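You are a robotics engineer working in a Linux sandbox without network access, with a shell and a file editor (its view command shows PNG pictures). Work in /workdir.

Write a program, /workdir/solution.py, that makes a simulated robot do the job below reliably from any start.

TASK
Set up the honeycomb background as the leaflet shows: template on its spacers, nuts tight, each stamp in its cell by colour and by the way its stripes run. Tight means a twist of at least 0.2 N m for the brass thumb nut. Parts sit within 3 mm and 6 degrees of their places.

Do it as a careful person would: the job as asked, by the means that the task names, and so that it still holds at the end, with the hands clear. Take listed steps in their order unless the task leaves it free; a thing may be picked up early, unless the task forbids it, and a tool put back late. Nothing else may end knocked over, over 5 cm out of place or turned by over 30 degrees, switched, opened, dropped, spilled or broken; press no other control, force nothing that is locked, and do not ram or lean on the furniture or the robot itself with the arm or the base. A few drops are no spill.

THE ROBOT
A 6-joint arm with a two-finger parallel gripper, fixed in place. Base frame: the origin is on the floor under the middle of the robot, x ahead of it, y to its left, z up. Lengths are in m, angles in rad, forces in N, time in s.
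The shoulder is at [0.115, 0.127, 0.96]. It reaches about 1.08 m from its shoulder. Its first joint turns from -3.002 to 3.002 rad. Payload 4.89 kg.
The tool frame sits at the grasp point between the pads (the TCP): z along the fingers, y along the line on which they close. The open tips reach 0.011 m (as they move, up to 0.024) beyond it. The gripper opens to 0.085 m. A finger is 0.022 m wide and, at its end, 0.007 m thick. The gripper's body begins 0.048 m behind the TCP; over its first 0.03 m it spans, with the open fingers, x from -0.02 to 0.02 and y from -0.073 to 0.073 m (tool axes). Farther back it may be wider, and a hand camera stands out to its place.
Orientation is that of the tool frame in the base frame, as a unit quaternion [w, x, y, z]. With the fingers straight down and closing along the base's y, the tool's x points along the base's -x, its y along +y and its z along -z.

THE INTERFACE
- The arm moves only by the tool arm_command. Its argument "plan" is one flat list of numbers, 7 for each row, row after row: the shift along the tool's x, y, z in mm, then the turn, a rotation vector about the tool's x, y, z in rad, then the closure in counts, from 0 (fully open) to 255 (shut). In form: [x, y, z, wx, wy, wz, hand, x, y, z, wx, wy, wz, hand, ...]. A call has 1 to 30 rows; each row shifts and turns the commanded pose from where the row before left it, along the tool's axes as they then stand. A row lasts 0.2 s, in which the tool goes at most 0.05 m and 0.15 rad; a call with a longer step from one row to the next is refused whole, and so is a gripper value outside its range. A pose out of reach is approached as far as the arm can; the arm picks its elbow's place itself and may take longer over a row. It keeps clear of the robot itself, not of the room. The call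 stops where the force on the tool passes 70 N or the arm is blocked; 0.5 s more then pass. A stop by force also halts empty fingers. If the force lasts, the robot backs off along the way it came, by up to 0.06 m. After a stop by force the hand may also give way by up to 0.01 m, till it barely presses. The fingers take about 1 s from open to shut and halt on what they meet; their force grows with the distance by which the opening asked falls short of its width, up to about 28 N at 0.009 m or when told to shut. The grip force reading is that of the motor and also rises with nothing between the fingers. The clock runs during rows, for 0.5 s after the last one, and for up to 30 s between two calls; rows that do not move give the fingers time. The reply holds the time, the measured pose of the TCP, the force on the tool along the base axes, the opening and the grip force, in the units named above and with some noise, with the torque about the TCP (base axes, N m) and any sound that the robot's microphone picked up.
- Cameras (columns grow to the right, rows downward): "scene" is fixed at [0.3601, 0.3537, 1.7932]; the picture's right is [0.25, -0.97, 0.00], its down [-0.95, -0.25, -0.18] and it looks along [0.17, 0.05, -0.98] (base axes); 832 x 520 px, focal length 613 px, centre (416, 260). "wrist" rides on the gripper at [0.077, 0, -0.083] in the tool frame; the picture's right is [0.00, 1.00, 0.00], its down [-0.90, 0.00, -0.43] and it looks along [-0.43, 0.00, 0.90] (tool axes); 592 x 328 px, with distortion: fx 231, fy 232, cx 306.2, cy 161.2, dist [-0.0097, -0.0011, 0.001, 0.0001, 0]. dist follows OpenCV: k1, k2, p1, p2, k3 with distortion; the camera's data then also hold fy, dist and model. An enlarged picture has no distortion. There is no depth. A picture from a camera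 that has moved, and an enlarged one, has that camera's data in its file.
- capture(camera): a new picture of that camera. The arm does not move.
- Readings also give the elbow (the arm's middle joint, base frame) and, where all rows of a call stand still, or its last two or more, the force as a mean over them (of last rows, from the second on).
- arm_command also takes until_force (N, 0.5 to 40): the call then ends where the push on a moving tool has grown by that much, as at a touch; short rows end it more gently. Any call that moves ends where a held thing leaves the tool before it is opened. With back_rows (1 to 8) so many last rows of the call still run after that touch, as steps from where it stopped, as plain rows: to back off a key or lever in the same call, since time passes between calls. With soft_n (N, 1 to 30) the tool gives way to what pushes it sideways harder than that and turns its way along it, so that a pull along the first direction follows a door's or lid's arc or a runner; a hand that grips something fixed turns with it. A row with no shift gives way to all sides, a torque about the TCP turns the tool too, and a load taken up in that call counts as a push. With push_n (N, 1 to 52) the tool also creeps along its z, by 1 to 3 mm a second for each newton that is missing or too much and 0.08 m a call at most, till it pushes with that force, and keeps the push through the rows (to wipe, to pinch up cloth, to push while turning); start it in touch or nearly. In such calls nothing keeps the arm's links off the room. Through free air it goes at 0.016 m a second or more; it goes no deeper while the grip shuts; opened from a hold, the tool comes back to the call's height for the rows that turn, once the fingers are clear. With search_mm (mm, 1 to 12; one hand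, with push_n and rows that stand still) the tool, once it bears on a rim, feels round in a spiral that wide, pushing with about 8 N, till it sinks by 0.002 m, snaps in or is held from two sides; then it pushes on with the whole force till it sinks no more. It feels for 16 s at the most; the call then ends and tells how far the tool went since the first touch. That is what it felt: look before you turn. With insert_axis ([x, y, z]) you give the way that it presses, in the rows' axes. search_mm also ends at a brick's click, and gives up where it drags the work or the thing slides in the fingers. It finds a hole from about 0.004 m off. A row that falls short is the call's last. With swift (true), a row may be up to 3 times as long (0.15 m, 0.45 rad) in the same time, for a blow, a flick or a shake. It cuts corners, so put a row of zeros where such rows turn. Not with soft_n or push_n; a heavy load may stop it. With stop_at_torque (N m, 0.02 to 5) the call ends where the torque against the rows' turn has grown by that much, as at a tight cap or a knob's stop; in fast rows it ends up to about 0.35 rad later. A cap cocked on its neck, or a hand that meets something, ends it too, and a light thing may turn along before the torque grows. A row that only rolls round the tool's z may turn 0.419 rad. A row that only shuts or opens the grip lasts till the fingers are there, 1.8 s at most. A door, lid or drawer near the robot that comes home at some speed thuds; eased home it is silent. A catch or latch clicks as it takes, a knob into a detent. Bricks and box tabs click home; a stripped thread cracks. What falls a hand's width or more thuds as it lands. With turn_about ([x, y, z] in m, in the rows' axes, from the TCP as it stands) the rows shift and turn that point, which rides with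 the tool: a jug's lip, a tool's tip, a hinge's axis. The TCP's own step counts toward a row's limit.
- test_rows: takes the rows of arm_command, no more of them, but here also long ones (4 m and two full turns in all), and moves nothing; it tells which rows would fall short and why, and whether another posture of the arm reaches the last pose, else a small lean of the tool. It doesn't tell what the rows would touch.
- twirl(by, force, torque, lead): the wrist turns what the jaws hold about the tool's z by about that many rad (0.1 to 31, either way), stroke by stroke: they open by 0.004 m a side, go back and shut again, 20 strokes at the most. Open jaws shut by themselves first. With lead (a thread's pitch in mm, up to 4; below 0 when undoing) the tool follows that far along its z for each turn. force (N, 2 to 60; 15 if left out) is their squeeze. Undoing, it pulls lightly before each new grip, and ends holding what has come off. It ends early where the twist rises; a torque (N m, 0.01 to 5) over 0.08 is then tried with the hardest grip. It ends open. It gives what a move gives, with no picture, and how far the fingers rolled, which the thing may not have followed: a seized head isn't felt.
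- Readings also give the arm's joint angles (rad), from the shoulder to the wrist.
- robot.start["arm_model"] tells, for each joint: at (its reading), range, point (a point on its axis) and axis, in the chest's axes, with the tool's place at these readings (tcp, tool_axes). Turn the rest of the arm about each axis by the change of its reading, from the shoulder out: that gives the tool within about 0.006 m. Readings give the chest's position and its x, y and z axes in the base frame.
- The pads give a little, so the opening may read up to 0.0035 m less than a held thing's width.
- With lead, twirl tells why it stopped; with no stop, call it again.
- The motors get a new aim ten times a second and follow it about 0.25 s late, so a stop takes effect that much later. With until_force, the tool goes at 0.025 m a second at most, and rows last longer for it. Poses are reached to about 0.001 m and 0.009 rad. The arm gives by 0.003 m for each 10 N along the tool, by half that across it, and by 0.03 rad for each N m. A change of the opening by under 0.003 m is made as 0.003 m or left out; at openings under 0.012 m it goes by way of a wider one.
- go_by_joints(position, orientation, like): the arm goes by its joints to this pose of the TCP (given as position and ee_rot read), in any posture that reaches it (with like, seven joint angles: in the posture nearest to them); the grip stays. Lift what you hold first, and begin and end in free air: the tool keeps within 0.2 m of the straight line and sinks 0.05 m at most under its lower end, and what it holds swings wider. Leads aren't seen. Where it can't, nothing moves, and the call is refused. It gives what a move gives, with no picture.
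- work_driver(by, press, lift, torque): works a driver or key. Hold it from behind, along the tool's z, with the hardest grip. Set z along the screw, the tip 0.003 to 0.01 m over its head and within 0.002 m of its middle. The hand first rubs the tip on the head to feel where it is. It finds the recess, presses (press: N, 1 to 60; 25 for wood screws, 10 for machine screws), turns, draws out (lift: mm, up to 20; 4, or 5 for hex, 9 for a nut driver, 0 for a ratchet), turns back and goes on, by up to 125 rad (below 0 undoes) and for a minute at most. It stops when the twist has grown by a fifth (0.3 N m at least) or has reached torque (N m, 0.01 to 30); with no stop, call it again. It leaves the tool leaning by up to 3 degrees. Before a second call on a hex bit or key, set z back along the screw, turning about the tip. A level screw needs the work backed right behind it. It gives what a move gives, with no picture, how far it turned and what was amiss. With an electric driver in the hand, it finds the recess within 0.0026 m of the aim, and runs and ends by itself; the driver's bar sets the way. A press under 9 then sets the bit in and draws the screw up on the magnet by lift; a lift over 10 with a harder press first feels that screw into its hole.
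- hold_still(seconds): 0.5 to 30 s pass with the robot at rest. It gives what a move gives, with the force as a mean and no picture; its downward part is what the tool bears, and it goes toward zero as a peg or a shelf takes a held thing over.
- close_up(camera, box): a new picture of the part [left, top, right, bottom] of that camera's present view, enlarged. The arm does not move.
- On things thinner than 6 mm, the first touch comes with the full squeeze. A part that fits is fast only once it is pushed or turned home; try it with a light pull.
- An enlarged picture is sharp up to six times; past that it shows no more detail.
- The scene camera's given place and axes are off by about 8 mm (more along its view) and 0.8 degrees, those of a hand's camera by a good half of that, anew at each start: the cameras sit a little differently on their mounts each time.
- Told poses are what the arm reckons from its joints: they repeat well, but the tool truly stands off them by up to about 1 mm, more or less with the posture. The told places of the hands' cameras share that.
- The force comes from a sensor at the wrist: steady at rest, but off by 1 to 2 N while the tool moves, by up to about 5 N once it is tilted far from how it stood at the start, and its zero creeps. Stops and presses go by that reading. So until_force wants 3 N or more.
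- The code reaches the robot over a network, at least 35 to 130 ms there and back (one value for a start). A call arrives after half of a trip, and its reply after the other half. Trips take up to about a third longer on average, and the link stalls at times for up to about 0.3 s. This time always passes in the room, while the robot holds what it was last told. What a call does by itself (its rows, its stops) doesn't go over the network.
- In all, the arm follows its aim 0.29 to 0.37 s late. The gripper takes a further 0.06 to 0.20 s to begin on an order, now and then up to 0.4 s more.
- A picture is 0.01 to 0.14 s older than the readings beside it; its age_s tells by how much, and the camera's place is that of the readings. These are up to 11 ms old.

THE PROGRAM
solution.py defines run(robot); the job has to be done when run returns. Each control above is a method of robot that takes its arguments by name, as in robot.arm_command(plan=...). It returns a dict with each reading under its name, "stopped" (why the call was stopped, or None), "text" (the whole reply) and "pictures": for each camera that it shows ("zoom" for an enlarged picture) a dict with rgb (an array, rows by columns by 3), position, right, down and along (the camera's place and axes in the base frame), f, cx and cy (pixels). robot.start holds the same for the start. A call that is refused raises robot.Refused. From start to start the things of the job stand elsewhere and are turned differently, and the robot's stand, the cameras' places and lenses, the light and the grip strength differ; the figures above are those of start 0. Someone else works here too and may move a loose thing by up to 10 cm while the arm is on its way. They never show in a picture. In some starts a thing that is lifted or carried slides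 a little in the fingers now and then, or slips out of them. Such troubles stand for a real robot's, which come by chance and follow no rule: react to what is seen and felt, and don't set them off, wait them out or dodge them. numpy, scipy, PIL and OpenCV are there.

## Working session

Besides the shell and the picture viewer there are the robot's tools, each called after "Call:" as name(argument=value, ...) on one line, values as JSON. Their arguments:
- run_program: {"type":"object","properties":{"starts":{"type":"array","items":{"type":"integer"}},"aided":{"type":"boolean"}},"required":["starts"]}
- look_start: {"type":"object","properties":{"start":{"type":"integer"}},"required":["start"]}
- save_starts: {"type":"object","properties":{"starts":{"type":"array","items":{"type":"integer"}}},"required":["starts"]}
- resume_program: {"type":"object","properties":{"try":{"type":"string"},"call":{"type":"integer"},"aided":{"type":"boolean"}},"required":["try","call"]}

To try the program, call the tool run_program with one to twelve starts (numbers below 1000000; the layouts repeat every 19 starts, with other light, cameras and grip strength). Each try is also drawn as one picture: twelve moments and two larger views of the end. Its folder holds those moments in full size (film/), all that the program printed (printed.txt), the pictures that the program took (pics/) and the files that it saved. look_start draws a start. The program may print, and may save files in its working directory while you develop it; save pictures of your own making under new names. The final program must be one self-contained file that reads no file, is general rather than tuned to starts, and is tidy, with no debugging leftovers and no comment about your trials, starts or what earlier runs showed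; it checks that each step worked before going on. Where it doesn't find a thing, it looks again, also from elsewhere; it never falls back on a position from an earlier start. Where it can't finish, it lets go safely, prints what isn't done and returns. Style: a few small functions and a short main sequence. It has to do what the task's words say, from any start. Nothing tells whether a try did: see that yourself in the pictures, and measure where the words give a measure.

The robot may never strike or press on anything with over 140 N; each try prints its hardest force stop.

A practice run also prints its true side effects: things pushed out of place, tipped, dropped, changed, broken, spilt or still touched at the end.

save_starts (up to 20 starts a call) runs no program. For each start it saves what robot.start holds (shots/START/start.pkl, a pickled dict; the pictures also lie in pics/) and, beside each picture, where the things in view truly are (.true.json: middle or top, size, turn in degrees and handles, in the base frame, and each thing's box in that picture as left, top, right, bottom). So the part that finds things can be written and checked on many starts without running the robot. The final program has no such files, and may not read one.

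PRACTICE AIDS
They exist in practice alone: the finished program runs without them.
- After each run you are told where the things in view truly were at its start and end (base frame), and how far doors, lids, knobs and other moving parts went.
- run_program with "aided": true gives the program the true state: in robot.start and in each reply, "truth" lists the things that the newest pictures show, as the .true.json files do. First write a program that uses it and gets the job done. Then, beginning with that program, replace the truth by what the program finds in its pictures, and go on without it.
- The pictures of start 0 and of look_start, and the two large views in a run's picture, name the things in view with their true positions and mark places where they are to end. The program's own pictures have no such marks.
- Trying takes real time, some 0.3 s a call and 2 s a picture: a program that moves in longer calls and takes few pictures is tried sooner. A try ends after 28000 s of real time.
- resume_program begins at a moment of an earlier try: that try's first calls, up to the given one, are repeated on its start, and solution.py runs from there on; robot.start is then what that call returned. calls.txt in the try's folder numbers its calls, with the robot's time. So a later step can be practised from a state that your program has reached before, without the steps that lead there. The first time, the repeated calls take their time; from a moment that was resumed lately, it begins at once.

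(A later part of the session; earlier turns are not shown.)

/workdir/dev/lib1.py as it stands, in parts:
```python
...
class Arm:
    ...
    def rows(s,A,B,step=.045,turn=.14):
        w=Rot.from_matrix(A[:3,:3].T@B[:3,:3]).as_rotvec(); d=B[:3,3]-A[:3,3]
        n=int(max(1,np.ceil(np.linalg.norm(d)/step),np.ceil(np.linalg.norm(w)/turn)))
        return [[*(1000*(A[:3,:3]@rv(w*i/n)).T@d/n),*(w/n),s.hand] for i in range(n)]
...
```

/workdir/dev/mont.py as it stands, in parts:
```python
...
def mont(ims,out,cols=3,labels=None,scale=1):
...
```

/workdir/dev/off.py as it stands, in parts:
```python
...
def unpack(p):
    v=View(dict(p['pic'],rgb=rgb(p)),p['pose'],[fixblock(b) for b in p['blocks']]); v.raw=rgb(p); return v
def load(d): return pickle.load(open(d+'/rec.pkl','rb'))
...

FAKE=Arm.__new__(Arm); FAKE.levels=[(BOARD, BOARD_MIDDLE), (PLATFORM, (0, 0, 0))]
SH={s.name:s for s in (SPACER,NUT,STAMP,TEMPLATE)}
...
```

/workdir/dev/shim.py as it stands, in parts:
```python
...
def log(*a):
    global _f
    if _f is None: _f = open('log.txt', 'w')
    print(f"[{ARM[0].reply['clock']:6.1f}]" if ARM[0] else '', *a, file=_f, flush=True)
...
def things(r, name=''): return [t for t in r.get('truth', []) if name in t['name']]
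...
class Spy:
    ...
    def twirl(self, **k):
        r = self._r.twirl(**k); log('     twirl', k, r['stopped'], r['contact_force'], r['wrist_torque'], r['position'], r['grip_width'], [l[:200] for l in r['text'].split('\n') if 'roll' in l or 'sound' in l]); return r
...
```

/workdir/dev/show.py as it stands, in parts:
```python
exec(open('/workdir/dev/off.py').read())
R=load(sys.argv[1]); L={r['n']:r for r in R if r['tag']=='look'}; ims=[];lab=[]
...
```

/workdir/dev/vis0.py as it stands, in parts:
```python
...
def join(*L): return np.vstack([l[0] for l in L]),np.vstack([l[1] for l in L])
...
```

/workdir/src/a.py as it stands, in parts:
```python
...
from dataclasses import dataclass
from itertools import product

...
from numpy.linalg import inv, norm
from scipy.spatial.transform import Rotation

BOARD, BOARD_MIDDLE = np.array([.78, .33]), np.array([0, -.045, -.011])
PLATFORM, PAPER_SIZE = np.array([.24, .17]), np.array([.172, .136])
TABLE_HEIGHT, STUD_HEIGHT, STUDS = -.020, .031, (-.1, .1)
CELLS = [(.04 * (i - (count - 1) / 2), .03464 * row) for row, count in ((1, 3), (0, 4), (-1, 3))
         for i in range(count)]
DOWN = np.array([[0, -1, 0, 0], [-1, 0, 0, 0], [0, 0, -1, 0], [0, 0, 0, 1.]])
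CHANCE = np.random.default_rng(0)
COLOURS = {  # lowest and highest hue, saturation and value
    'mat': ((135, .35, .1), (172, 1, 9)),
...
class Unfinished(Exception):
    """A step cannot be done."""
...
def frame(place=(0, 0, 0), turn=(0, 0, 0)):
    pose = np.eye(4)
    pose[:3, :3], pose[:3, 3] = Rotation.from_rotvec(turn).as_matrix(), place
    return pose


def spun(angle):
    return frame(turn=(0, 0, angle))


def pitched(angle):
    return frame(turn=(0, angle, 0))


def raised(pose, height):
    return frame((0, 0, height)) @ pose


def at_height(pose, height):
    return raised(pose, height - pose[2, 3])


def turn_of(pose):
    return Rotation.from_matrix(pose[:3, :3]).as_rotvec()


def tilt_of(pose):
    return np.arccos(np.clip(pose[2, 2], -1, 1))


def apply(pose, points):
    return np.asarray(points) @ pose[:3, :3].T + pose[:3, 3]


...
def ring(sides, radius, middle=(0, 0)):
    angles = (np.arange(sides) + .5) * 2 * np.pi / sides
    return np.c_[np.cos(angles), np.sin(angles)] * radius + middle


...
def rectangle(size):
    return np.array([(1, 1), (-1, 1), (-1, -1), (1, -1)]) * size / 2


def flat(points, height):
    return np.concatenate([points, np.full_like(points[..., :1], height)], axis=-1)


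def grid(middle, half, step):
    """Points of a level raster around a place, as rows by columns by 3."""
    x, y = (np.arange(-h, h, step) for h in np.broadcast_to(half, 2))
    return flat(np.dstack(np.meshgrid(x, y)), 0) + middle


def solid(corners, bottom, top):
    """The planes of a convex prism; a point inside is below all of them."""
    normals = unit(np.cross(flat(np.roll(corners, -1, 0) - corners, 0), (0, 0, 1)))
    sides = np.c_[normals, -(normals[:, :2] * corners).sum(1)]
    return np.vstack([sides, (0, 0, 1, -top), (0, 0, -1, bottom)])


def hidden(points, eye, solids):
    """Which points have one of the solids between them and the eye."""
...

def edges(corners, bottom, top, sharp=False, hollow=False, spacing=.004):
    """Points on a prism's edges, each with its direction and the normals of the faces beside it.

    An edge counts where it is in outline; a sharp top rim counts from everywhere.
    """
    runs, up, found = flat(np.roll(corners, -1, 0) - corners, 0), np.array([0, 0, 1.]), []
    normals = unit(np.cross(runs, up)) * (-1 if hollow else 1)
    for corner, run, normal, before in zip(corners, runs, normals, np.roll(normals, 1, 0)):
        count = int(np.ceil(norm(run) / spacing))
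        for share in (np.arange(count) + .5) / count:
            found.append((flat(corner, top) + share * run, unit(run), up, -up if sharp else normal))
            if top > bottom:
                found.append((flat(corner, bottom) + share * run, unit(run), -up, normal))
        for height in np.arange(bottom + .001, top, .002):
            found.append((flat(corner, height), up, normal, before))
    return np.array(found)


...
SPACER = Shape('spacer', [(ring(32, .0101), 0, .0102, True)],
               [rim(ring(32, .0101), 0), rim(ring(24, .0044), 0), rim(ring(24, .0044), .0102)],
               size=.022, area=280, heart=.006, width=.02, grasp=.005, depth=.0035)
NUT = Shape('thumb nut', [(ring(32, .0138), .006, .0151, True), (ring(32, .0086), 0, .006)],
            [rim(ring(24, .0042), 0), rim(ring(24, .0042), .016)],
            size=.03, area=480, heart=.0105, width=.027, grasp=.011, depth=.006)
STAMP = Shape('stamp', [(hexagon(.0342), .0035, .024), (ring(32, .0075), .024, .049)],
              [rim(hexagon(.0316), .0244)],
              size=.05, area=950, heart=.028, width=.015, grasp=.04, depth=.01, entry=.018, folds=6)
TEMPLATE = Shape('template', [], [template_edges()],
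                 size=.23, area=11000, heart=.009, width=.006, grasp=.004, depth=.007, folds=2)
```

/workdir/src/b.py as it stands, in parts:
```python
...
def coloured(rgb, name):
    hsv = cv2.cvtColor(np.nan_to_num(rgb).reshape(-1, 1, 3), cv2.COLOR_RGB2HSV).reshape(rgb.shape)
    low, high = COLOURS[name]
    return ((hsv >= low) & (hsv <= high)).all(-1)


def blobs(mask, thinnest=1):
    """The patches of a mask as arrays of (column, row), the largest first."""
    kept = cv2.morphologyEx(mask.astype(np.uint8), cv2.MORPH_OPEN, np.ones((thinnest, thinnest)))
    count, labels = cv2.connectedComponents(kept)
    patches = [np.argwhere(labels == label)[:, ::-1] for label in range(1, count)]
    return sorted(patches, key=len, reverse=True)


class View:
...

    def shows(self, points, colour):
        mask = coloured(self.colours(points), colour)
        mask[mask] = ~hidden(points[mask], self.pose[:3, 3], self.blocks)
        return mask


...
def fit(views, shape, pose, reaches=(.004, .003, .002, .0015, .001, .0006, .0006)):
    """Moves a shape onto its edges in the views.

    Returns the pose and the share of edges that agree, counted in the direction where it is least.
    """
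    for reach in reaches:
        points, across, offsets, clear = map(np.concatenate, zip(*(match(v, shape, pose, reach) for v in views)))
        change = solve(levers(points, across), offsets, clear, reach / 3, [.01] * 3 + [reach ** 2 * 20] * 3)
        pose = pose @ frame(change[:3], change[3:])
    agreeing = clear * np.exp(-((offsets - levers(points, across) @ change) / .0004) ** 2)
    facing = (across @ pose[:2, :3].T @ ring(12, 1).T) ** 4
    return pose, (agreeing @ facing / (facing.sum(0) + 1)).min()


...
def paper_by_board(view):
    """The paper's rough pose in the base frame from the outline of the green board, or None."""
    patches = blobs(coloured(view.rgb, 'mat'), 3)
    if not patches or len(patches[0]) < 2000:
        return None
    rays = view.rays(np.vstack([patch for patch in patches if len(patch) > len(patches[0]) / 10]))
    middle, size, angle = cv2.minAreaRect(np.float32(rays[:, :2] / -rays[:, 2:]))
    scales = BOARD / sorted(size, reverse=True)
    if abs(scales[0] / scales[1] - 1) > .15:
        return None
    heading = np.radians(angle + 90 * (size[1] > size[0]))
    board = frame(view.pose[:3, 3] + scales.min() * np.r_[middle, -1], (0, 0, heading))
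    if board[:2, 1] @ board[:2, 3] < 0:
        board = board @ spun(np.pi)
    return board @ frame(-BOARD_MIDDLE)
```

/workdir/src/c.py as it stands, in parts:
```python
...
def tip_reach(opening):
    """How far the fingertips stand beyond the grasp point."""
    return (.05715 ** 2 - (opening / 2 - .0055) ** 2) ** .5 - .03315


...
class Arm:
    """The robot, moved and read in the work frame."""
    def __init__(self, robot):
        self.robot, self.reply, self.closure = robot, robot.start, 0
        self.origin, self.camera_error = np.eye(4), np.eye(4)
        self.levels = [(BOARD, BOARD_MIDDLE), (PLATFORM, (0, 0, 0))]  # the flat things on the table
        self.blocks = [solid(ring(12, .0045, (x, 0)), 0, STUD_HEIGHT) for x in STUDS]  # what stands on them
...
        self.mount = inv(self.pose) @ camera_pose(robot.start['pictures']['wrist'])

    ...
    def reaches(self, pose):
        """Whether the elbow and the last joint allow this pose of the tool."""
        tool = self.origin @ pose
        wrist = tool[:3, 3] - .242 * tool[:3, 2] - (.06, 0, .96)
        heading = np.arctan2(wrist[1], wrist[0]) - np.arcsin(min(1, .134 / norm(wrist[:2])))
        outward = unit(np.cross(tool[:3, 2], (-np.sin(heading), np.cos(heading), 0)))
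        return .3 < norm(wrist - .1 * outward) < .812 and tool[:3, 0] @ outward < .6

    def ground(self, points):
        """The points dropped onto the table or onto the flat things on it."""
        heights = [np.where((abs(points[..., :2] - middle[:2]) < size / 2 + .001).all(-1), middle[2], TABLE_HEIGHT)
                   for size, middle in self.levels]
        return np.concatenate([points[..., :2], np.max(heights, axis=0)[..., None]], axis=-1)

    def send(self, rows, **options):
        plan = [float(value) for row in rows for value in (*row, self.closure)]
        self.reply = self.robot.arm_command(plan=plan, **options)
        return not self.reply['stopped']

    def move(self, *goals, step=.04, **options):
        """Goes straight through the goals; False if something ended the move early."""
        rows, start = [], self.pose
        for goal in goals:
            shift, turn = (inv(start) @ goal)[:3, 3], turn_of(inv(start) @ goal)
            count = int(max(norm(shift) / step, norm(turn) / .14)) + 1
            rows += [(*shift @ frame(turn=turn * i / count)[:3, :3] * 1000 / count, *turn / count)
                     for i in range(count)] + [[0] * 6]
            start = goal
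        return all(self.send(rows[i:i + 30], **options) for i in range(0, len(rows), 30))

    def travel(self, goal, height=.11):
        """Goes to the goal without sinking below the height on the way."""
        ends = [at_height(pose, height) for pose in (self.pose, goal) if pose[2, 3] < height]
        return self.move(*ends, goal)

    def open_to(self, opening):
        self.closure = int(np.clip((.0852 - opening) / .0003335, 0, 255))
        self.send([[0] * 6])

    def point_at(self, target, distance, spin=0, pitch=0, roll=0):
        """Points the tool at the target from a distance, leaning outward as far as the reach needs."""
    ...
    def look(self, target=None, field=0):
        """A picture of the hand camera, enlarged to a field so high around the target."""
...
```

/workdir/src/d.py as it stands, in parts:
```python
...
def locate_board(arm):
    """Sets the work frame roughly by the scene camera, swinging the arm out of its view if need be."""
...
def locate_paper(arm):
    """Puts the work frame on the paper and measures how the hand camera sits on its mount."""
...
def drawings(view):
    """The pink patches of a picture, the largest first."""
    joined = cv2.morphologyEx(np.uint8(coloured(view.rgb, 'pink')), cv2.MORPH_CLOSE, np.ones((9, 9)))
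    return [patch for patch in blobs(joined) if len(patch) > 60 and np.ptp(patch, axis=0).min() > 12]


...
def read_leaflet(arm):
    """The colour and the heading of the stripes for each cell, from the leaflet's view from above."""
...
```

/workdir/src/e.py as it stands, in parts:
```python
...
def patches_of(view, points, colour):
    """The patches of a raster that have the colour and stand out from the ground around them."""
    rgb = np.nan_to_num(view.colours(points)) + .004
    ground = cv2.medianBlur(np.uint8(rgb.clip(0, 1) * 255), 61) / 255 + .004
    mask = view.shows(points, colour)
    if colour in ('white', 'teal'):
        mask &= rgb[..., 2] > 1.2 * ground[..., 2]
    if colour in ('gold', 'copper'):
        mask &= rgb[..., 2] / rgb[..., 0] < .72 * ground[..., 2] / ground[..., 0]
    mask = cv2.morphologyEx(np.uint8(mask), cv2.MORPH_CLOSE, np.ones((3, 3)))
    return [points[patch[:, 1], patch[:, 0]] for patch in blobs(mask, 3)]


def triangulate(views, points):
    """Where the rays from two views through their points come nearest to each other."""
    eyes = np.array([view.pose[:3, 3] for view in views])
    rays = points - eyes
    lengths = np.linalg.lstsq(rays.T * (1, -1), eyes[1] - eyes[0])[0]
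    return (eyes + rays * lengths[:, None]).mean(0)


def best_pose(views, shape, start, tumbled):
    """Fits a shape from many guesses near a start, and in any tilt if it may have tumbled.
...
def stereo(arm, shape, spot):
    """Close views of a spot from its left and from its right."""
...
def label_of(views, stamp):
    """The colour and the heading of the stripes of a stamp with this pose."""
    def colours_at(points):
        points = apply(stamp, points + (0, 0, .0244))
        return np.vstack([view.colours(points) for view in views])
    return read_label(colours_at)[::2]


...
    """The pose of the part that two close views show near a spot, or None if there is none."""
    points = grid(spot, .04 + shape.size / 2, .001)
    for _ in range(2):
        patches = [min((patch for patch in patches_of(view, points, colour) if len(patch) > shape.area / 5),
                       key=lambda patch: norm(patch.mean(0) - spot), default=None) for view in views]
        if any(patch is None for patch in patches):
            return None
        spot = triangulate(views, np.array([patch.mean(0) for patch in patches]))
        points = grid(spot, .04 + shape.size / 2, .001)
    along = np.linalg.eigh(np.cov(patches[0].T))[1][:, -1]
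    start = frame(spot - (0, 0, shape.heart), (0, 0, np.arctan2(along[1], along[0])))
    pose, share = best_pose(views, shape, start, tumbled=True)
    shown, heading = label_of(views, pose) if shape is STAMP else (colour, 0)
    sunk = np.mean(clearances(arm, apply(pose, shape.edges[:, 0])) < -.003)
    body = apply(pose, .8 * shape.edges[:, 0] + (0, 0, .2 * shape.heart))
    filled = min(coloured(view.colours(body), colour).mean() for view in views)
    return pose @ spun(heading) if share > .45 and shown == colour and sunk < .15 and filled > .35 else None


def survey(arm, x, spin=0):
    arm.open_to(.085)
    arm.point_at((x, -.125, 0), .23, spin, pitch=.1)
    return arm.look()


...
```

View /tmp/m.png

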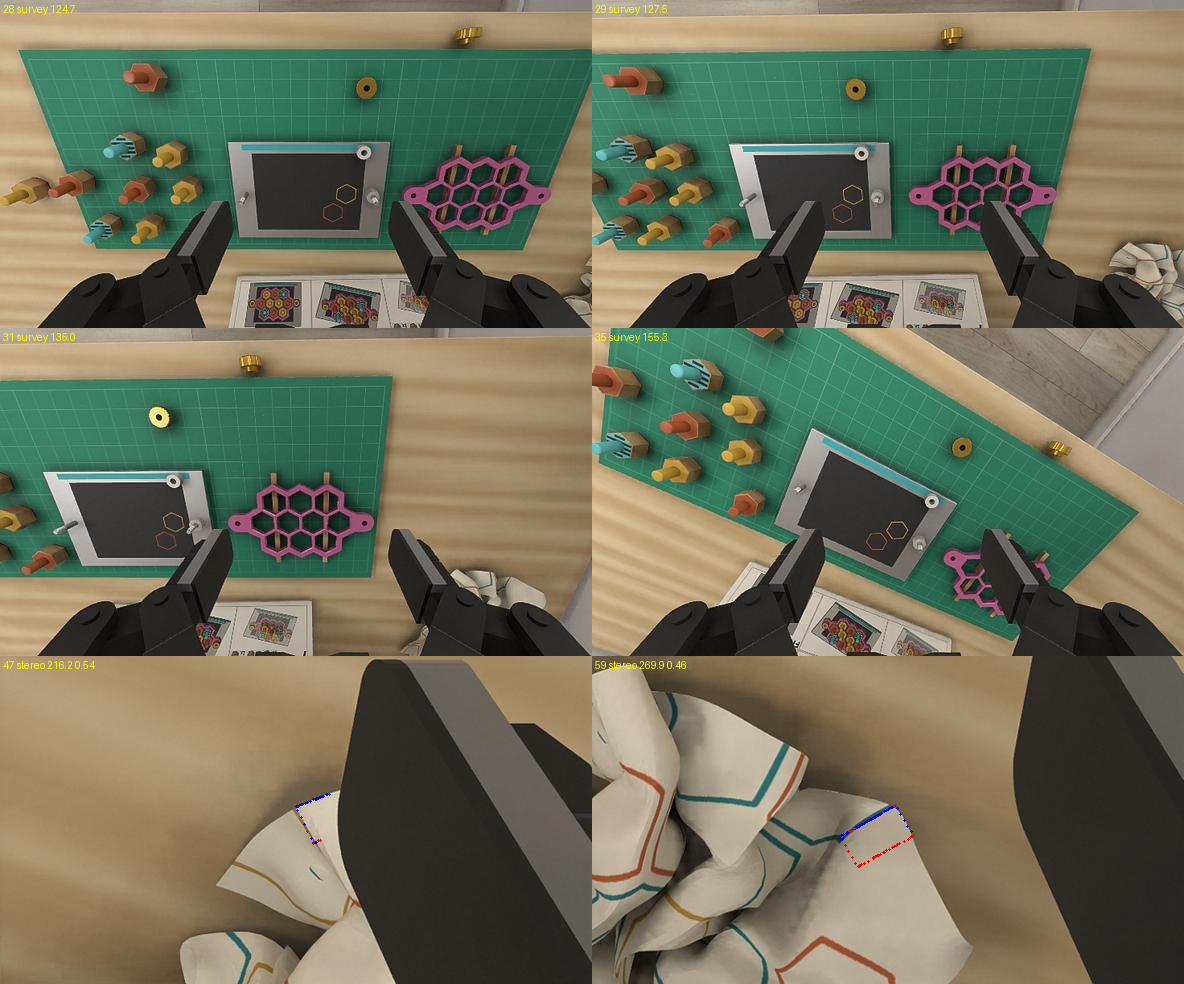

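```bash
cd /workdir; python - <<'E'
a=open('src/a.py').read()
a=a.replace("from scipy.spatial.transform","from scipy.ndimage import maximum_filter, maximum_filter1d\nfrom scipy.spatial.transform")
a=a.replace('''def edges(corners''','''FIELD = grid((0, -.05, 0), (.52, .25), .002)  # the raster of a relief: the heights of what is on the table


def clearances(relief, points):
    """How high the points are above a relief."""
    cells = np.round((points - FIELD[0, 0])[..., :2] / .002).astype(int).clip(0, np.array(relief.T.shape) - 1)
    return points[..., 2] - relief[cells[..., 1], cells[..., 0]]


def edges(corners''',1)
a=a.replace('''def apply(pose''','''def between(start, end, share):
    turned = start @ frame(turn=turn_of(inv(start) @ end) * share)
    return frame((end - start)[:3, 3] * share) @ turned


def apply(pose''')
open('src/a.py','w').write(a)

b=open('src/b.py').read()
b=b.replace("(agreeing @ facing / (facing.sum(0) + 1)).min()","(agreeing @ facing / np.maximum(facing.sum(0), 6 * len(views))).min()")
b=b.replace('''def blobs(mask, thinnest=1):
    """The patches of a mask as arrays of (column, row), the largest first."""
    kept = cv2.morphologyEx(mask.astype(np.uint8), cv2.MORPH_OPEN, np.ones((thinnest, thinnest)))
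    count, labels = cv2.connectedComponents(kept)
''','''def cleaned(mask, gap, thinnest):
    """A mask with its narrow gaps closed and its thin parts taken away."""
    closed = cv2.morphologyEx(np.uint8(mask), cv2.MORPH_CLOSE, np.ones((gap, gap)))
    return cv2.morphologyEx(closed, cv2.MORPH_OPEN, np.ones((thinnest, thinnest)))


def blobs(mask, gap, thinnest):
    """The patches of a mask as arrays of (column, row), the largest first."""
    count, labels = cv2.connectedComponents(cleaned(mask, gap, thinnest))
''').replace("blobs(coloured(view.rgb, 'mat'), 3)","blobs(coloured(view.rgb, 'mat'), 1, 3)")
b=b.replace('''    def shows(self, points, colour):
        mask = coloured(self.colours(points), colour)
        mask[mask] = ~hidden(points[mask], self.pose[:3, 3], self.blocks)
        return mask
''','''    def unblocked(self, points, mask):
        mask[mask] = ~hidden(points[mask], self.pose[:3, 3], self.blocks)
        return mask
''')
open('src/b.py','w').write(b)

d=open('src/d.py').read()
d=d.replace('''    joined = cv2.morphologyEx(np.uint8(coloured(view.rgb, 'pink')), cv2.MORPH_CLOSE, np.ones((9, 9)))
    return [patch for patch in blobs(joined) if len(patch) > 60 and np.ptp(patch, axis=0).min() > 12]
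''','''    patches = blobs(coloured(view.rgb, 'pink'), 9, 1)
    return [patch for patch in patches if len(patch) > 60 and np.ptp(patch, axis=0).min() > 12]
''')
open('src/d.py','w').write(d)

c=open('src/c.py').read()
i=c.index("        self.levels = "); j=c.index("        self.mount")
c=c[:i]+'''        self.relief = TABLE_HEIGHT + 4 * np.maximum(FIELD[..., 1] - .14, 0)  # the leaflet is behind the board
        self.blocks, self.surveys = [], {}
        self.near = np.array([0, -.2, 0])  # where to begin the next search
'''+c[j:]
i=c.index("    def ground("); j=c.index("    def send(")
c=c[:i]+'''    def note(self, corners, top):
        """Notes a thing that stays where it is, to be kept clear of and to be passed over in pictures."""
        planes = solid(corners, TABLE_HEIGHT, top - .0015)
        inside = (FIELD @ planes[:-2, :3].T + planes[:-2, 3] < .001).all(-1)
        self.relief[inside] = np.maximum(self.relief[inside], top)
        self.blocks.append(planes)

    def ground(self, points):
        return points - clearances(self.relief, points)[..., None] * (0, 0, 1)

'''+c[j:]
c=c.replace('''                     for i in range(count)] + [[0] * 6]
            start = goal
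''','''                     for i in range(count)]
            start = goal
        rows.append([0] * 6)
''')
c=c.replace("return self.move(*ends, goal)","return self.move(*(end for end in ends for _ in range(2)), goal)")
open('src/c.py','w').write(c)

e=open('src/e.py').read()
e=e.replace("mask = view.shows(points, colour)","mask = view.unblocked(points, coloured(rgb, colour))")
e=e.replace('''    mask = cv2.morphologyEx(np.uint8(mask), cv2.MORPH_CLOSE, np.ones((3, 3)))
    return [points[patch[:, 1], patch[:, 0]] for patch in blobs(mask, 3)]
''','''    return [points[patch[:, 1], patch[:, 0]] for patch in blobs(mask, 3, 3)]


def changes(view, earlier, points):
    """The patches of a raster that look other than in an earlier view from the same place."""
    ratio = np.nan_to_num(np.log((view.colours(points) + .05) / (earlier.colours(points) + .05)))
    mask = view.unblocked(points, abs(ratio - np.median(ratio, axis=(0, 1))).max(2) > .1)
    return [points[patch[:, 1], patch[:, 0]] for patch in blobs(cleaned(mask, 1, 3), 9, 3)]
''')
i=e.index("def inspect("); j=e.index("    pose, share = best_pose(views, shape, start")
e=e[:i]+'''def guess_pose(views, shape, colour, spot):
    """A part standing where the views show its colour nearest to a spot, or else on the spot itself."""
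    heading = 0
    for _ in range(2):
        points = grid(spot, .04 + shape.size / 2, .001)
        patches = [min((patch for patch in patches_of(view, points, colour) if .2 < len(patch) / shape.area < 3),
                       key=lambda patch: norm(patch.mean(0) - spot), default=[]) for view in views]
        if all(len(patch) and norm(patch.mean(0) - spot) < .01 + shape.size / 2 for patch in patches):
            spot = triangulate(views, np.array([patch.mean(0) for patch in patches]))
            along = np.linalg.eigh(np.cov(patches[0].T))[1][:, -1]
            heading = np.arctan2(along[1], along[0])
    return frame(spot - (0, 0, shape.heart), (0, 0, heading))


def inspect(arm, views, shape, colour, spot):
    """The pose of the part that two close views show near a spot, or None if there is none."""
'''+e[j:]
e=e.replace("best_pose(views, shape, start, tumbled=True)","best_pose(views, shape, guess_pose(views, shape, colour, spot), tumbled=True)")
e=e.replace("clearances(arm, apply","clearances(arm.relief, apply")
i=e.index("def survey(")
e=e[:i]+'''def survey(arm, shape, colour, x, spin):
    """Looks down from a station. Returns the view and the spots where the part may be, the likeliest first."""
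    arm.open_to(.085)
    arm.point_at((x, -.125, 0), .23, spin, pitch=.1)
    view, heart = arm.look(), (0, 0, shape.heart)
    patches = patches_of(view, arm.ground(grid((x, -.05, 0), (.26, .19), .001)) + heart, colour)
    spots = [(doubt_of(arm, shape, patch), *patch.mean(0)) for patch in patches]
    if shape is SPACER:  # its colour does not tell it from the platform
        patches = changes(view, arm.surveys.setdefault((x, spin), view), grid(heart, PLATFORM / 2 + .01, .001))
        spots += [(abs(np.log(len(patch) / shape.area)) / 2, *patch.mean(0)) for patch in patches]
    return view, sorted(spots)


def doubt_of(arm, shape, patch):
    """How unlike the part a patch is, by its size and its place; the platform has many patches of its own."""
    middle = patch.mean(0)
    on_platform = (abs(middle[:2]) < PLATFORM / 2 + .02).all()
    off_board = np.maximum(abs(middle[0]) - .46, 0)
    return (abs(np.log(len(patch) / shape.area)) + norm((middle - arm.near)[:2]) * (12 if on_platform else 1.5)
            + 30 * off_board)


def find(arm, shape, colour):
    """Looks over the table from one station after another. Returns a part's pose and the views of it."""
    stations = sorted((0, -.14, .14, -.28, .28, -.38, .38), key=lambda x: abs(x - arm.near[0]))
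    for (spin, limit), x in product(((0, 1), (0, 2), (.5, 2), (-.5, 3)), stations):
        view, spots = survey(arm, shape, colour, x, spin)
        for doubt, *spot in spots[:3]:
            if doubt < limit:
                views = stereo(arm, shape, spot)
                pose = inspect(arm, views, shape, colour, np.array(spot))
                if pose is not None:
                    return pose, views + [view]
    raise Unfinished(f'no {colour} {shape.name} is to be found')


def relief_around(arm, views, shape, pose):
    """The relief with the height of a stamp wherever no view shows bare ground, but for the part itself."""
    points, on_mat = arm.ground(FIELD), arm.relief > TABLE_HEIGHT
    colours = [view.colours(points) for view in views]
    bare = np.any([np.where(on_mat, coloured(rgb, 'mat'), coloured(rgb, 'wood')) for rgb in colours], axis=0)
    taken = ~bare & (arm.relief < 0) & (FIELD[..., 1] > -.235)
    own = [planes @ inv(pose) - (0, 0, 0, .003) for planes in shape.solids or [TEMPLATE_SLAB]]
    taken[taken] = ~np.all([hidden(points[taken], view.pose[:3, 3], own) for view in views[:2]], axis=0)
    return arm.relief + .05 * cleaned(taken, 1, 3)


'''
open('src/e.py','w').write(e)
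a=open('src/a.py').read()
a=a.rstrip('\n')+"\nTEMPLATE_OUTLINE = rectangle(np.array([.23, .13]))\nTEMPLATE_SLAB = solid(TEMPLATE_OUTLINE, 0, .008)\n\n\n"
open('src/a.py','w').write(a)
E
cat > src/f.py <<'E'
# ---------------------------------------------------------------- handling parts

def hand_points(shape):
    """Points on the hand: its fingers, open and shut on the shape, its body and its camera."""
    half, tip, points = shape.width / 2, tip_reach(shape.width), []
    for back, out, side in product((0, .015, .03, .05), (.001, .008, .015), (1, -1)):
        points += [(x, side * (half + out + back * out * 35), tip - back)
                   for x in np.linspace(-.011, .011, 3 if back else 7)]
    points += product((-.022, .022), np.linspace(-.06, .06, 7), [-.048])
    points += product((.06, .1), (-.04, -.015, .015, .04), (-.06, -.1))
    return np.vstack([points] + [flat(ring(12, .042), z) for z in (-.08, -.11, -.14)])


def all_points(shape, held):
    return np.vstack([hand_points(shape), apply(held, shape.edges[:, 0])])


def lean_of(pose):
    """How far a tool leans about its closing line; its camera hangs low at angles below zero."""
    return np.arctan2(pose[2, 0], -pose[2, 2])


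def strain(arm, tool, points, relief):
    """How awkward a pose of the hand is: leaning, turned, or close to other things."""
    lean = lean_of(tool)
    if not (-.63 < lean < 1.07 and abs(tool[2, 1]) < .6 and arm.reaches(tool) and arm.reaches(at_height(tool, .1))):
        return np.inf
    crowded = np.mean(clearances(relief, apply(tool, points)) < 0)
    turn = abs(np.arctan2(-tool[1, 1], -tool[0, 1]))
    return max(lean, -1.6 * lean) ** 2 + 3 * tool[2, 1] ** 2 + .1 * turn + 4 * crowded ** .7


def plan_grasp(arm, shape, pose, relief, whim):
    """The best pose of the tool on a part, and the part's pose in the tool; a whim varies the choice."""
    ways = [pose, pose @ frame((0, 0, .0102), (np.pi, 0, 0))] if shape is SPACER else [pose]
    spins, points, plans = range(0, 360, 180 if shape is TEMPLATE else 15), hand_points(shape), []
    for way, spin, lean in product(ways, np.radians(spins), np.radians(range(-180, 180, 5))):
        level = 0 if shape is TEMPLATE else np.arctan2(-way[2, 0], way[2, 1])
        tool = (way @ frame((0, 0, shape.grasp), (0, 0, level + spin)) @ DOWN @ pitched(lean)
                @ frame((0, 0, shape.depth - tip_reach(shape.width))))
        lift = max(0, .0015 - clearances(arm.relief, apply(tool, points)).min())
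        if lift * -tool[2, 2] < shape.depth and lift < .01:
            tool = raised(tool, lift)
            detour = 1.5 * abs(lean) if abs(lean) < SLIGHT else 1.5 + 4 * max(0, lean - 1.05, -.61 - lean) ** 2
            cost = strain(arm, tool, points, relief) + detour + 100 * lift + whim * CHANCE.random()
            plans.append((cost, tool, inv(tool) @ way))
    cost, tool, held = min(plans, key=lambda plan: plan[0], default=(np.inf, None, None))
    if cost == np.inf:
        raise Missed
    return tool, held


def holds(arm, shape):
    return arm.closure == 255 and abs(arm.opening - shape.width) < .0035


def pick(arm, shape, tool, held):
    """Grips a part, after a last look that it still lies where it was seen."""
    pose = tool @ held
    arm.travel(tool @ frame((0, 0, -.05)))
    again, share = fit([arm.look(pose[:3, 3], .04 + shape.size * .7)], shape, pose)
    arm.near = pose[:3, 3]
    if share < .35 or norm((inv(pose) @ again)[:3, 3]) > .004:
        raise Missed
    arm.open_to(shape.width + .016)
    arm.move(tool, step=.005, until_force=6)
    if norm((inv(tool) @ arm.pose)[:3, 3]) > .003:
        raise Missed
    arm.open_to(0)
    if not holds(arm, shape):
        raise Missed


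def carry(arm, shape, held, relief, *goals):
    """Brings the held part through the goals, low over the table and rising over what stands on the way."""
    way, points, tops = [arm.pose], all_points(shape, held), maximum_filter(relief, 9)
    for start, end in pairwise(way + [goal @ inv(held) for goal in goals]):
        count = int(max(norm((end - start)[:3, 3]) / .02, norm(turn_of(inv(start) @ end)) / .12)) + 1
        way += [between(start, end, (i + 1) / count) for i in range(count)]
    heights = maximum_filter1d([pose[2, 3] + .008 - clearances(tops, apply(pose, points)).min() for pose in way], 5)
    lifted = [at_height(pose, height) for pose, height in zip(way, heights)]
    for poses in (lifted[:1], lifted[1:], way[-1:]):
        arm.move(*poses, step=.025)
        if not holds(arm, shape):
            arm.near = arm.pose[:3, 3]
            raise Missed


def let_go(arm):
    """Opens the fingers a little and draws them back."""
    if arm.closure == 255:
        arm.open_to(arm.opening + .01)
    arm.move(arm.pose @ frame((0, 0, -.03)), step=.01)


def set_down(arm, shape, held, relief):
    """Stands the held part on a bare piece of the mat, as upright as the hand can turn it."""
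    room = cv2.distanceTransform(np.uint8(relief == BOARD_MIDDLE[2]), cv2.DIST_L2, 3) * .002
    worth = np.minimum(room, .035 + shape.size / 2) - .05 * norm(FIELD - arm.pose[:3, 3], axis=2)
    spot, points = FIELD.reshape(-1, 3)[worth.argmax()], all_points(shape, held)
    tools = [frame(spot - apply(turn, held[:3, 3])) @ turn
             for turn in (spun(spin) @ DOWN @ pitched(lean)
                          for spin in np.arange(-2, 2.1, .25) for lean in np.radians(range(-35, 61, 5)))]
    tools = [raised(tool, .003 - clearances(arm.relief, apply(tool, points)).min()) for tool in tools]
    tool = min(tools, key=lambda tool: strain(arm, tool, hand_points(shape), relief) + 4 * tilt_of(tool @ held)
               + 50 * (tool @ held)[2, 3])
    carry(arm, shape, held, relief, raised(tool, .01) @ held)
    arm.move(raised(tool, -.004), step=.004, until_force=4)
    arm.near = spot
    let_go(arm)


def measure_grip(arm, shape, held):
    """The part's pose in the tool as the hand camera sees it; it may have slid there."""
    pose = arm.pose @ held
    view = arm.look(apply(pose, (0, 0, shape.heart)), .03 + shape.size * .7)
    pose, share = best_pose([view], shape, pose, tumbled=False)
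    if share < .35:
        raise Missed
    return inv(arm.pose) @ pose


def lower(arm, shape, held, seat):
    """Lowers the part from just above its seat, feeling for the way in. True once it is well in."""
    def height():
        return (arm.pose @ held)[2, 3]

    arm.move(seat @ inv(held), step=.004, until_force=5)
    if height() > shape.entry - .003 and holds(arm, shape):
        arm.send([[0] * 6] * 2, push_n=6, search_mm=3, insert_axis=(-arm.pose[2, :3]).tolist())
    for _ in range(3):
        if shape is not NUT and seat[2, 3] + .002 < height() < shape.entry - .002:
            arm.move(raised(arm.pose, seat[2, 3] - height()), step=.004, until_force=7)
    return height() < shape.entry - .003


def insert(arm, shape, held, relief, seat, folds):
    """Takes the held part to its seat and lets go of it there; small parts go round the cells."""
    seat = min((seat @ spun(2 * np.pi * i / folds) for i in range(folds)),
               key=lambda pose: strain(arm, pose @ inv(held), hand_points(shape), arm.relief))
    above = at_height(seat, shape.entry + .012)
    carry(arm, shape, held, relief, *[frame((0, -.12, 0)) @ above] * (shape in (SPACER, NUT)), above)
    arm.near = seat[:3, 3]
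    for _ in range(3):
        held = measure_grip(arm, shape, held)
        arm.move(at_height(seat, shape.entry + .006) @ inv(held), step=.005, until_force=6)
        if lower(arm, shape, held, seat) or not holds(arm, shape):
            return let_go(arm)
        arm.move(raised(arm.pose, .012), step=.005)
    raise Missed


def seated(arm, shape, colour, seat):
    """The part's pose if close views show it in its seat, else None."""
    views = stereo(arm, shape, apply(seat, (0, 0, shape.heart)))
    pose, share = fit(views, shape, seat)
    off = inv(seat) @ pose
    if shape is STAMP:
        shown, heading = label_of(views, pose)
        if shown != colour or colour == 'teal' and heading:
            return None
    return pose if share > .4 and norm(off[:3, 3]) < .0025 and tilt_of(off) < .07 else None


def tighten(arm, seat):
    """Turns the nut down its stud until the twist is well over what is asked. True if it got so far."""
    tool = frame(seat[:3, 3] + (0, 0, .004 + NUT.grasp - NUT.depth + tip_reach(NUT.width))) @ DOWN
    arm.open_to(NUT.width + .012)
    arm.move(raised(tool, .025))
    for _ in range(7):
        arm.move(tool, step=.005, until_force=6)
        arm.reply = arm.robot.twirl(by=20, torque=.35, lead=1.25)
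        tight = 'torque' in str(arm.reply['stopped'])
        if tight:
            break
    let_go(arm)
    return tight


def attempt(arm, shape, colour, seat, whim):
    """One go at finding a part and seating it. One that lies too askew for that is only stood up."""
    pose, views = find(arm, shape, colour)
    relief = relief_around(arm, views, shape, pose)
    tool, held = plan_grasp(arm, shape, pose, relief, whim)
    arm.source = pose[:3, 3]
    try:
        pick(arm, shape, tool, held)
        if tilt_of(DOWN @ held) < SLIGHT:
            insert(arm, shape, held, relief, seat, 2 if colour == 'teal' else shape.folds)
    finally:
        if holds(arm, shape):
            set_down(arm, shape, held, relief)
            raise Missed
    return seated(arm, shape, colour, seat) if shape is not NUT or tighten(arm, seat) else None


def install(arm, shape, colour, seat):
    """Seats a part, beginning again after any mishap. Returns its pose in the seat."""
    for count in range(16):
        try:
            pose = attempt(arm, shape, colour, seat, .05 * count)
        except Missed:
            let_go(arm)
            continue
        if pose is not None:
            for corners, _, top, *_ in shape.bodies or [(TEMPLATE_OUTLINE, 0, .006)]:
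                arm.note(apply(pose, flat(corners * 1.05, 0))[:, :2], seat[2, 3] + top + .002)
            arm.near = arm.source
            return pose
    raise Unfinished(f'the {colour} {shape.name} does not go into its place')


E
cat > src/g.py <<'E'
# ---------------------------------------------------------------- the job

def set_up(arm, to_do):
    locate_board(arm)
    locate_paper(arm)
    arm.note(rectangle(BOARD) + BOARD_MIDDLE[:2], BOARD_MIDDLE[2])
    arm.note(rectangle(PLATFORM), 0)
    for x in STUDS:
        arm.note(ring(12, .0045, (x, 0)), STUD_HEIGHT + .001)
    labels = read_leaflet(arm)
    for x in STUDS:
        install(arm, SPACER, 'white', frame((x, 0, 0)))
    to_do.remove('spacers')
    template = install(arm, TEMPLATE, 'pink', frame((0, 0, .01)))
    to_do.remove('template')
    for x in STUDS:
        install(arm, NUT, 'gold', frame((x, 0, .018)))
    to_do.remove('nuts')
    middle = frame(template[:3, 3] * (1, 1, 0), turn_of(template) * (0, 0, 1))
    for cell, (colour, heading) in zip(CELLS, labels):
        install(arm, STAMP, colour, middle @ frame((*cell, 0)) @ spun(heading))
    to_do.remove('stamps')


def run(robot):
    arm, to_do = Arm(robot), ['spacers', 'template', 'nuts', 'stamps']
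    try:
        set_up(arm, to_do)
    except (Unfinished, robot.Refused) as reason:
        print(f'Not done: {", ".join(to_do)} ({reason}).')
    arm.move(at_height(arm.pose, .2))
E
sed -i 's/from itertools import product/from itertools import pairwise, product/; s/^CHANCE = /SLIGHT = .36  # the most that the hand may lean against a part which it seats\nCHANCE = /' src/a.py
python - <<'E'
o=open('/workdir/dev/off.py').read()
o=o.replace("FAKE=Arm.__new__(Arm); FAKE.levels=[(BOARD, BOARD_MIDDLE), (PLATFORM, (0, 0, 0))]","""def fake(origin=np.eye(4)):
    a=Arm.__new__(Arm); a.origin=origin; a.relief=TABLE_HEIGHT + 4 * np.maximum(FIELD[..., 1] - .14, 0); a.blocks=[]; a.near=np.zeros(3)
    a.note(rectangle(BOARD) + BOARD_MIDDLE[:2], BOARD_MIDDLE[2]); a.note(rectangle(PLATFORM), 0)
    for x in STUDS: a.note(ring(12, .0045, (x, 0)), STUD_HEIGHT + .001)
    return a
FAKE=fake()""")
open('/workdir/dev/off.py','w').write(o)
E
cat > /tmp/t.py <<'E'
exec(open('/workdir/dev/off.py').read())
import time
ims=[]
for d,ns,S,c in (('runs/016_start3',[14,15,13],SPACER,'white'),('runs/016_start3',[21,22,20],SPACER,'white'),('runs/016_start7',[108,109,107],STAMP,'teal'),('runs/016_start7',[26,27,25],TEMPLATE,'pink'),('runs/016_start7',[57,58,56],STAMP,'copper'),('runs/016_start7',[33,34,32],NUT,'gold')):
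    R=load(d); L={r['n']:r for r in R if r['tag']=='look'}; A=fake(R[-1]['origin'])
    V=[unpack(L[n]['view']) for n in ns]; T=[r['pose'] for r in R if r['tag']=='fit' and r['ns']==ns[:2]][0]
    t0=time.time(); rel=relief_around(A,V,S,T); t1=time.time(); G,H=plan_grasp(A,S,T,rel,0); t2=time.time()
    print(S.name,'tool',np.degrees(turn_of(inv(DOWN)@G)).round(),'lean',round(np.degrees(lean_of(G))),round(np.degrees(tilt_of(DOWN@H))),'crowd',np.mean(clearances(rel,apply(G,hand_points(S)))<0).round(3),round(t1-t0,1),round(t2-t1,1))
    im=np.uint8(np.nan_to_num(V[2].colours(A.ground(FIELD)))*255); im[rel>A.relief]=im[rel>A.relief]//2+(127,0,0)
    for p in apply(G,hand_points(S)):
        u=np.round((p-FIELD[0,0])[:2]/.002).astype(int)
        if p[2]<.04: im[u[1],u[0]]=(255,255,0)
    ims.append(im[::-1])
mont(ims,'/tmp/m.png',2,None,1.3)
R=load('runs/016_start3'); L={r['n']:r for r in R if r['tag']=='look'}
for a,b in ((12,28),(13,29),(20,31),(20,24)):
    print([(len(p),(p.mean(0)*1000).round()) for p in changes(unpack(L[b]['view']),unpack(L[a]['view']),grid((0,0,.006),PLATFORM/2+.01,.001))])
E
OMP_NUM_THREADS=1 python /tmp/t.py
```

```text
spacer tool [ 0. -0.  8.] lean 0 0 crowd 0.0 0.1 0.2
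spacer tool [ -1. -21.  -7.] lean -21 70 crowd 0.0 0.1 0.1
stamp tool [ -6. -20. -31.] lean -20 70 crowd 0.0 0.1 0.1
template tool [-0. -0. -0.] lean 0 0 crowd 0.0 0.1 0.0
stamp tool [ 0. -5.  7.] lean -5 5 crowd 0.0 0.1 0.1
thumb nut tool [-1. -1. -2.] lean -1 0 crowd 0.0 0.1 0.1
[(927, array([-81., -71.,   6.])), (95, array([-119.,   -2.,    6.])), (30, array([ 49., -82.,   6.])), (19, array([-85.,  -1.,   6.])), (12, array([128.,  93.,   6.])), (9, array([-97., -88.,   6.])), (9, array([-84.,  15.,   6.])), (6, array([-61.,  94.,   6.]))]
[(851, array([-83., -71.,   6.])), (216, array([ 42., -69.,   6.])), (210, array([-115.,    1.,    6.])), (132, array([ 71., -88.,   6.])), (94, array([-122.,  -61.,    6.])), (18, array([-121.,   46.,    6.])), (12, array([-47.,  -8.,   6.]))]
[(886, array([-85., -71.,   6.])), (75, array([ 41., -88.,   6.])), (36, array([49., 63.,  6.])), (36, array([72., 63.,  6.])), (27, array([ 73., -69.,   6.])), (24, array([-128.,  -10.,    6.])), (18, array([127.,  48.,   6.])), (9, array([-112.,   -2.,    6.]))]
[(1555, array([ 43., -59.,   6.])), (229, array([113.,  50.,   6.])), (186, array([113., -35.,   6.])), (143, array([-127.,  -21.,    6.])), (44, array([128.,  47.,   6.])), (42, array([51., 63.,  6.])), (24, array([-128.,  -58.,    6.])), (9, array([ 92., -75.,   6.]))]
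```

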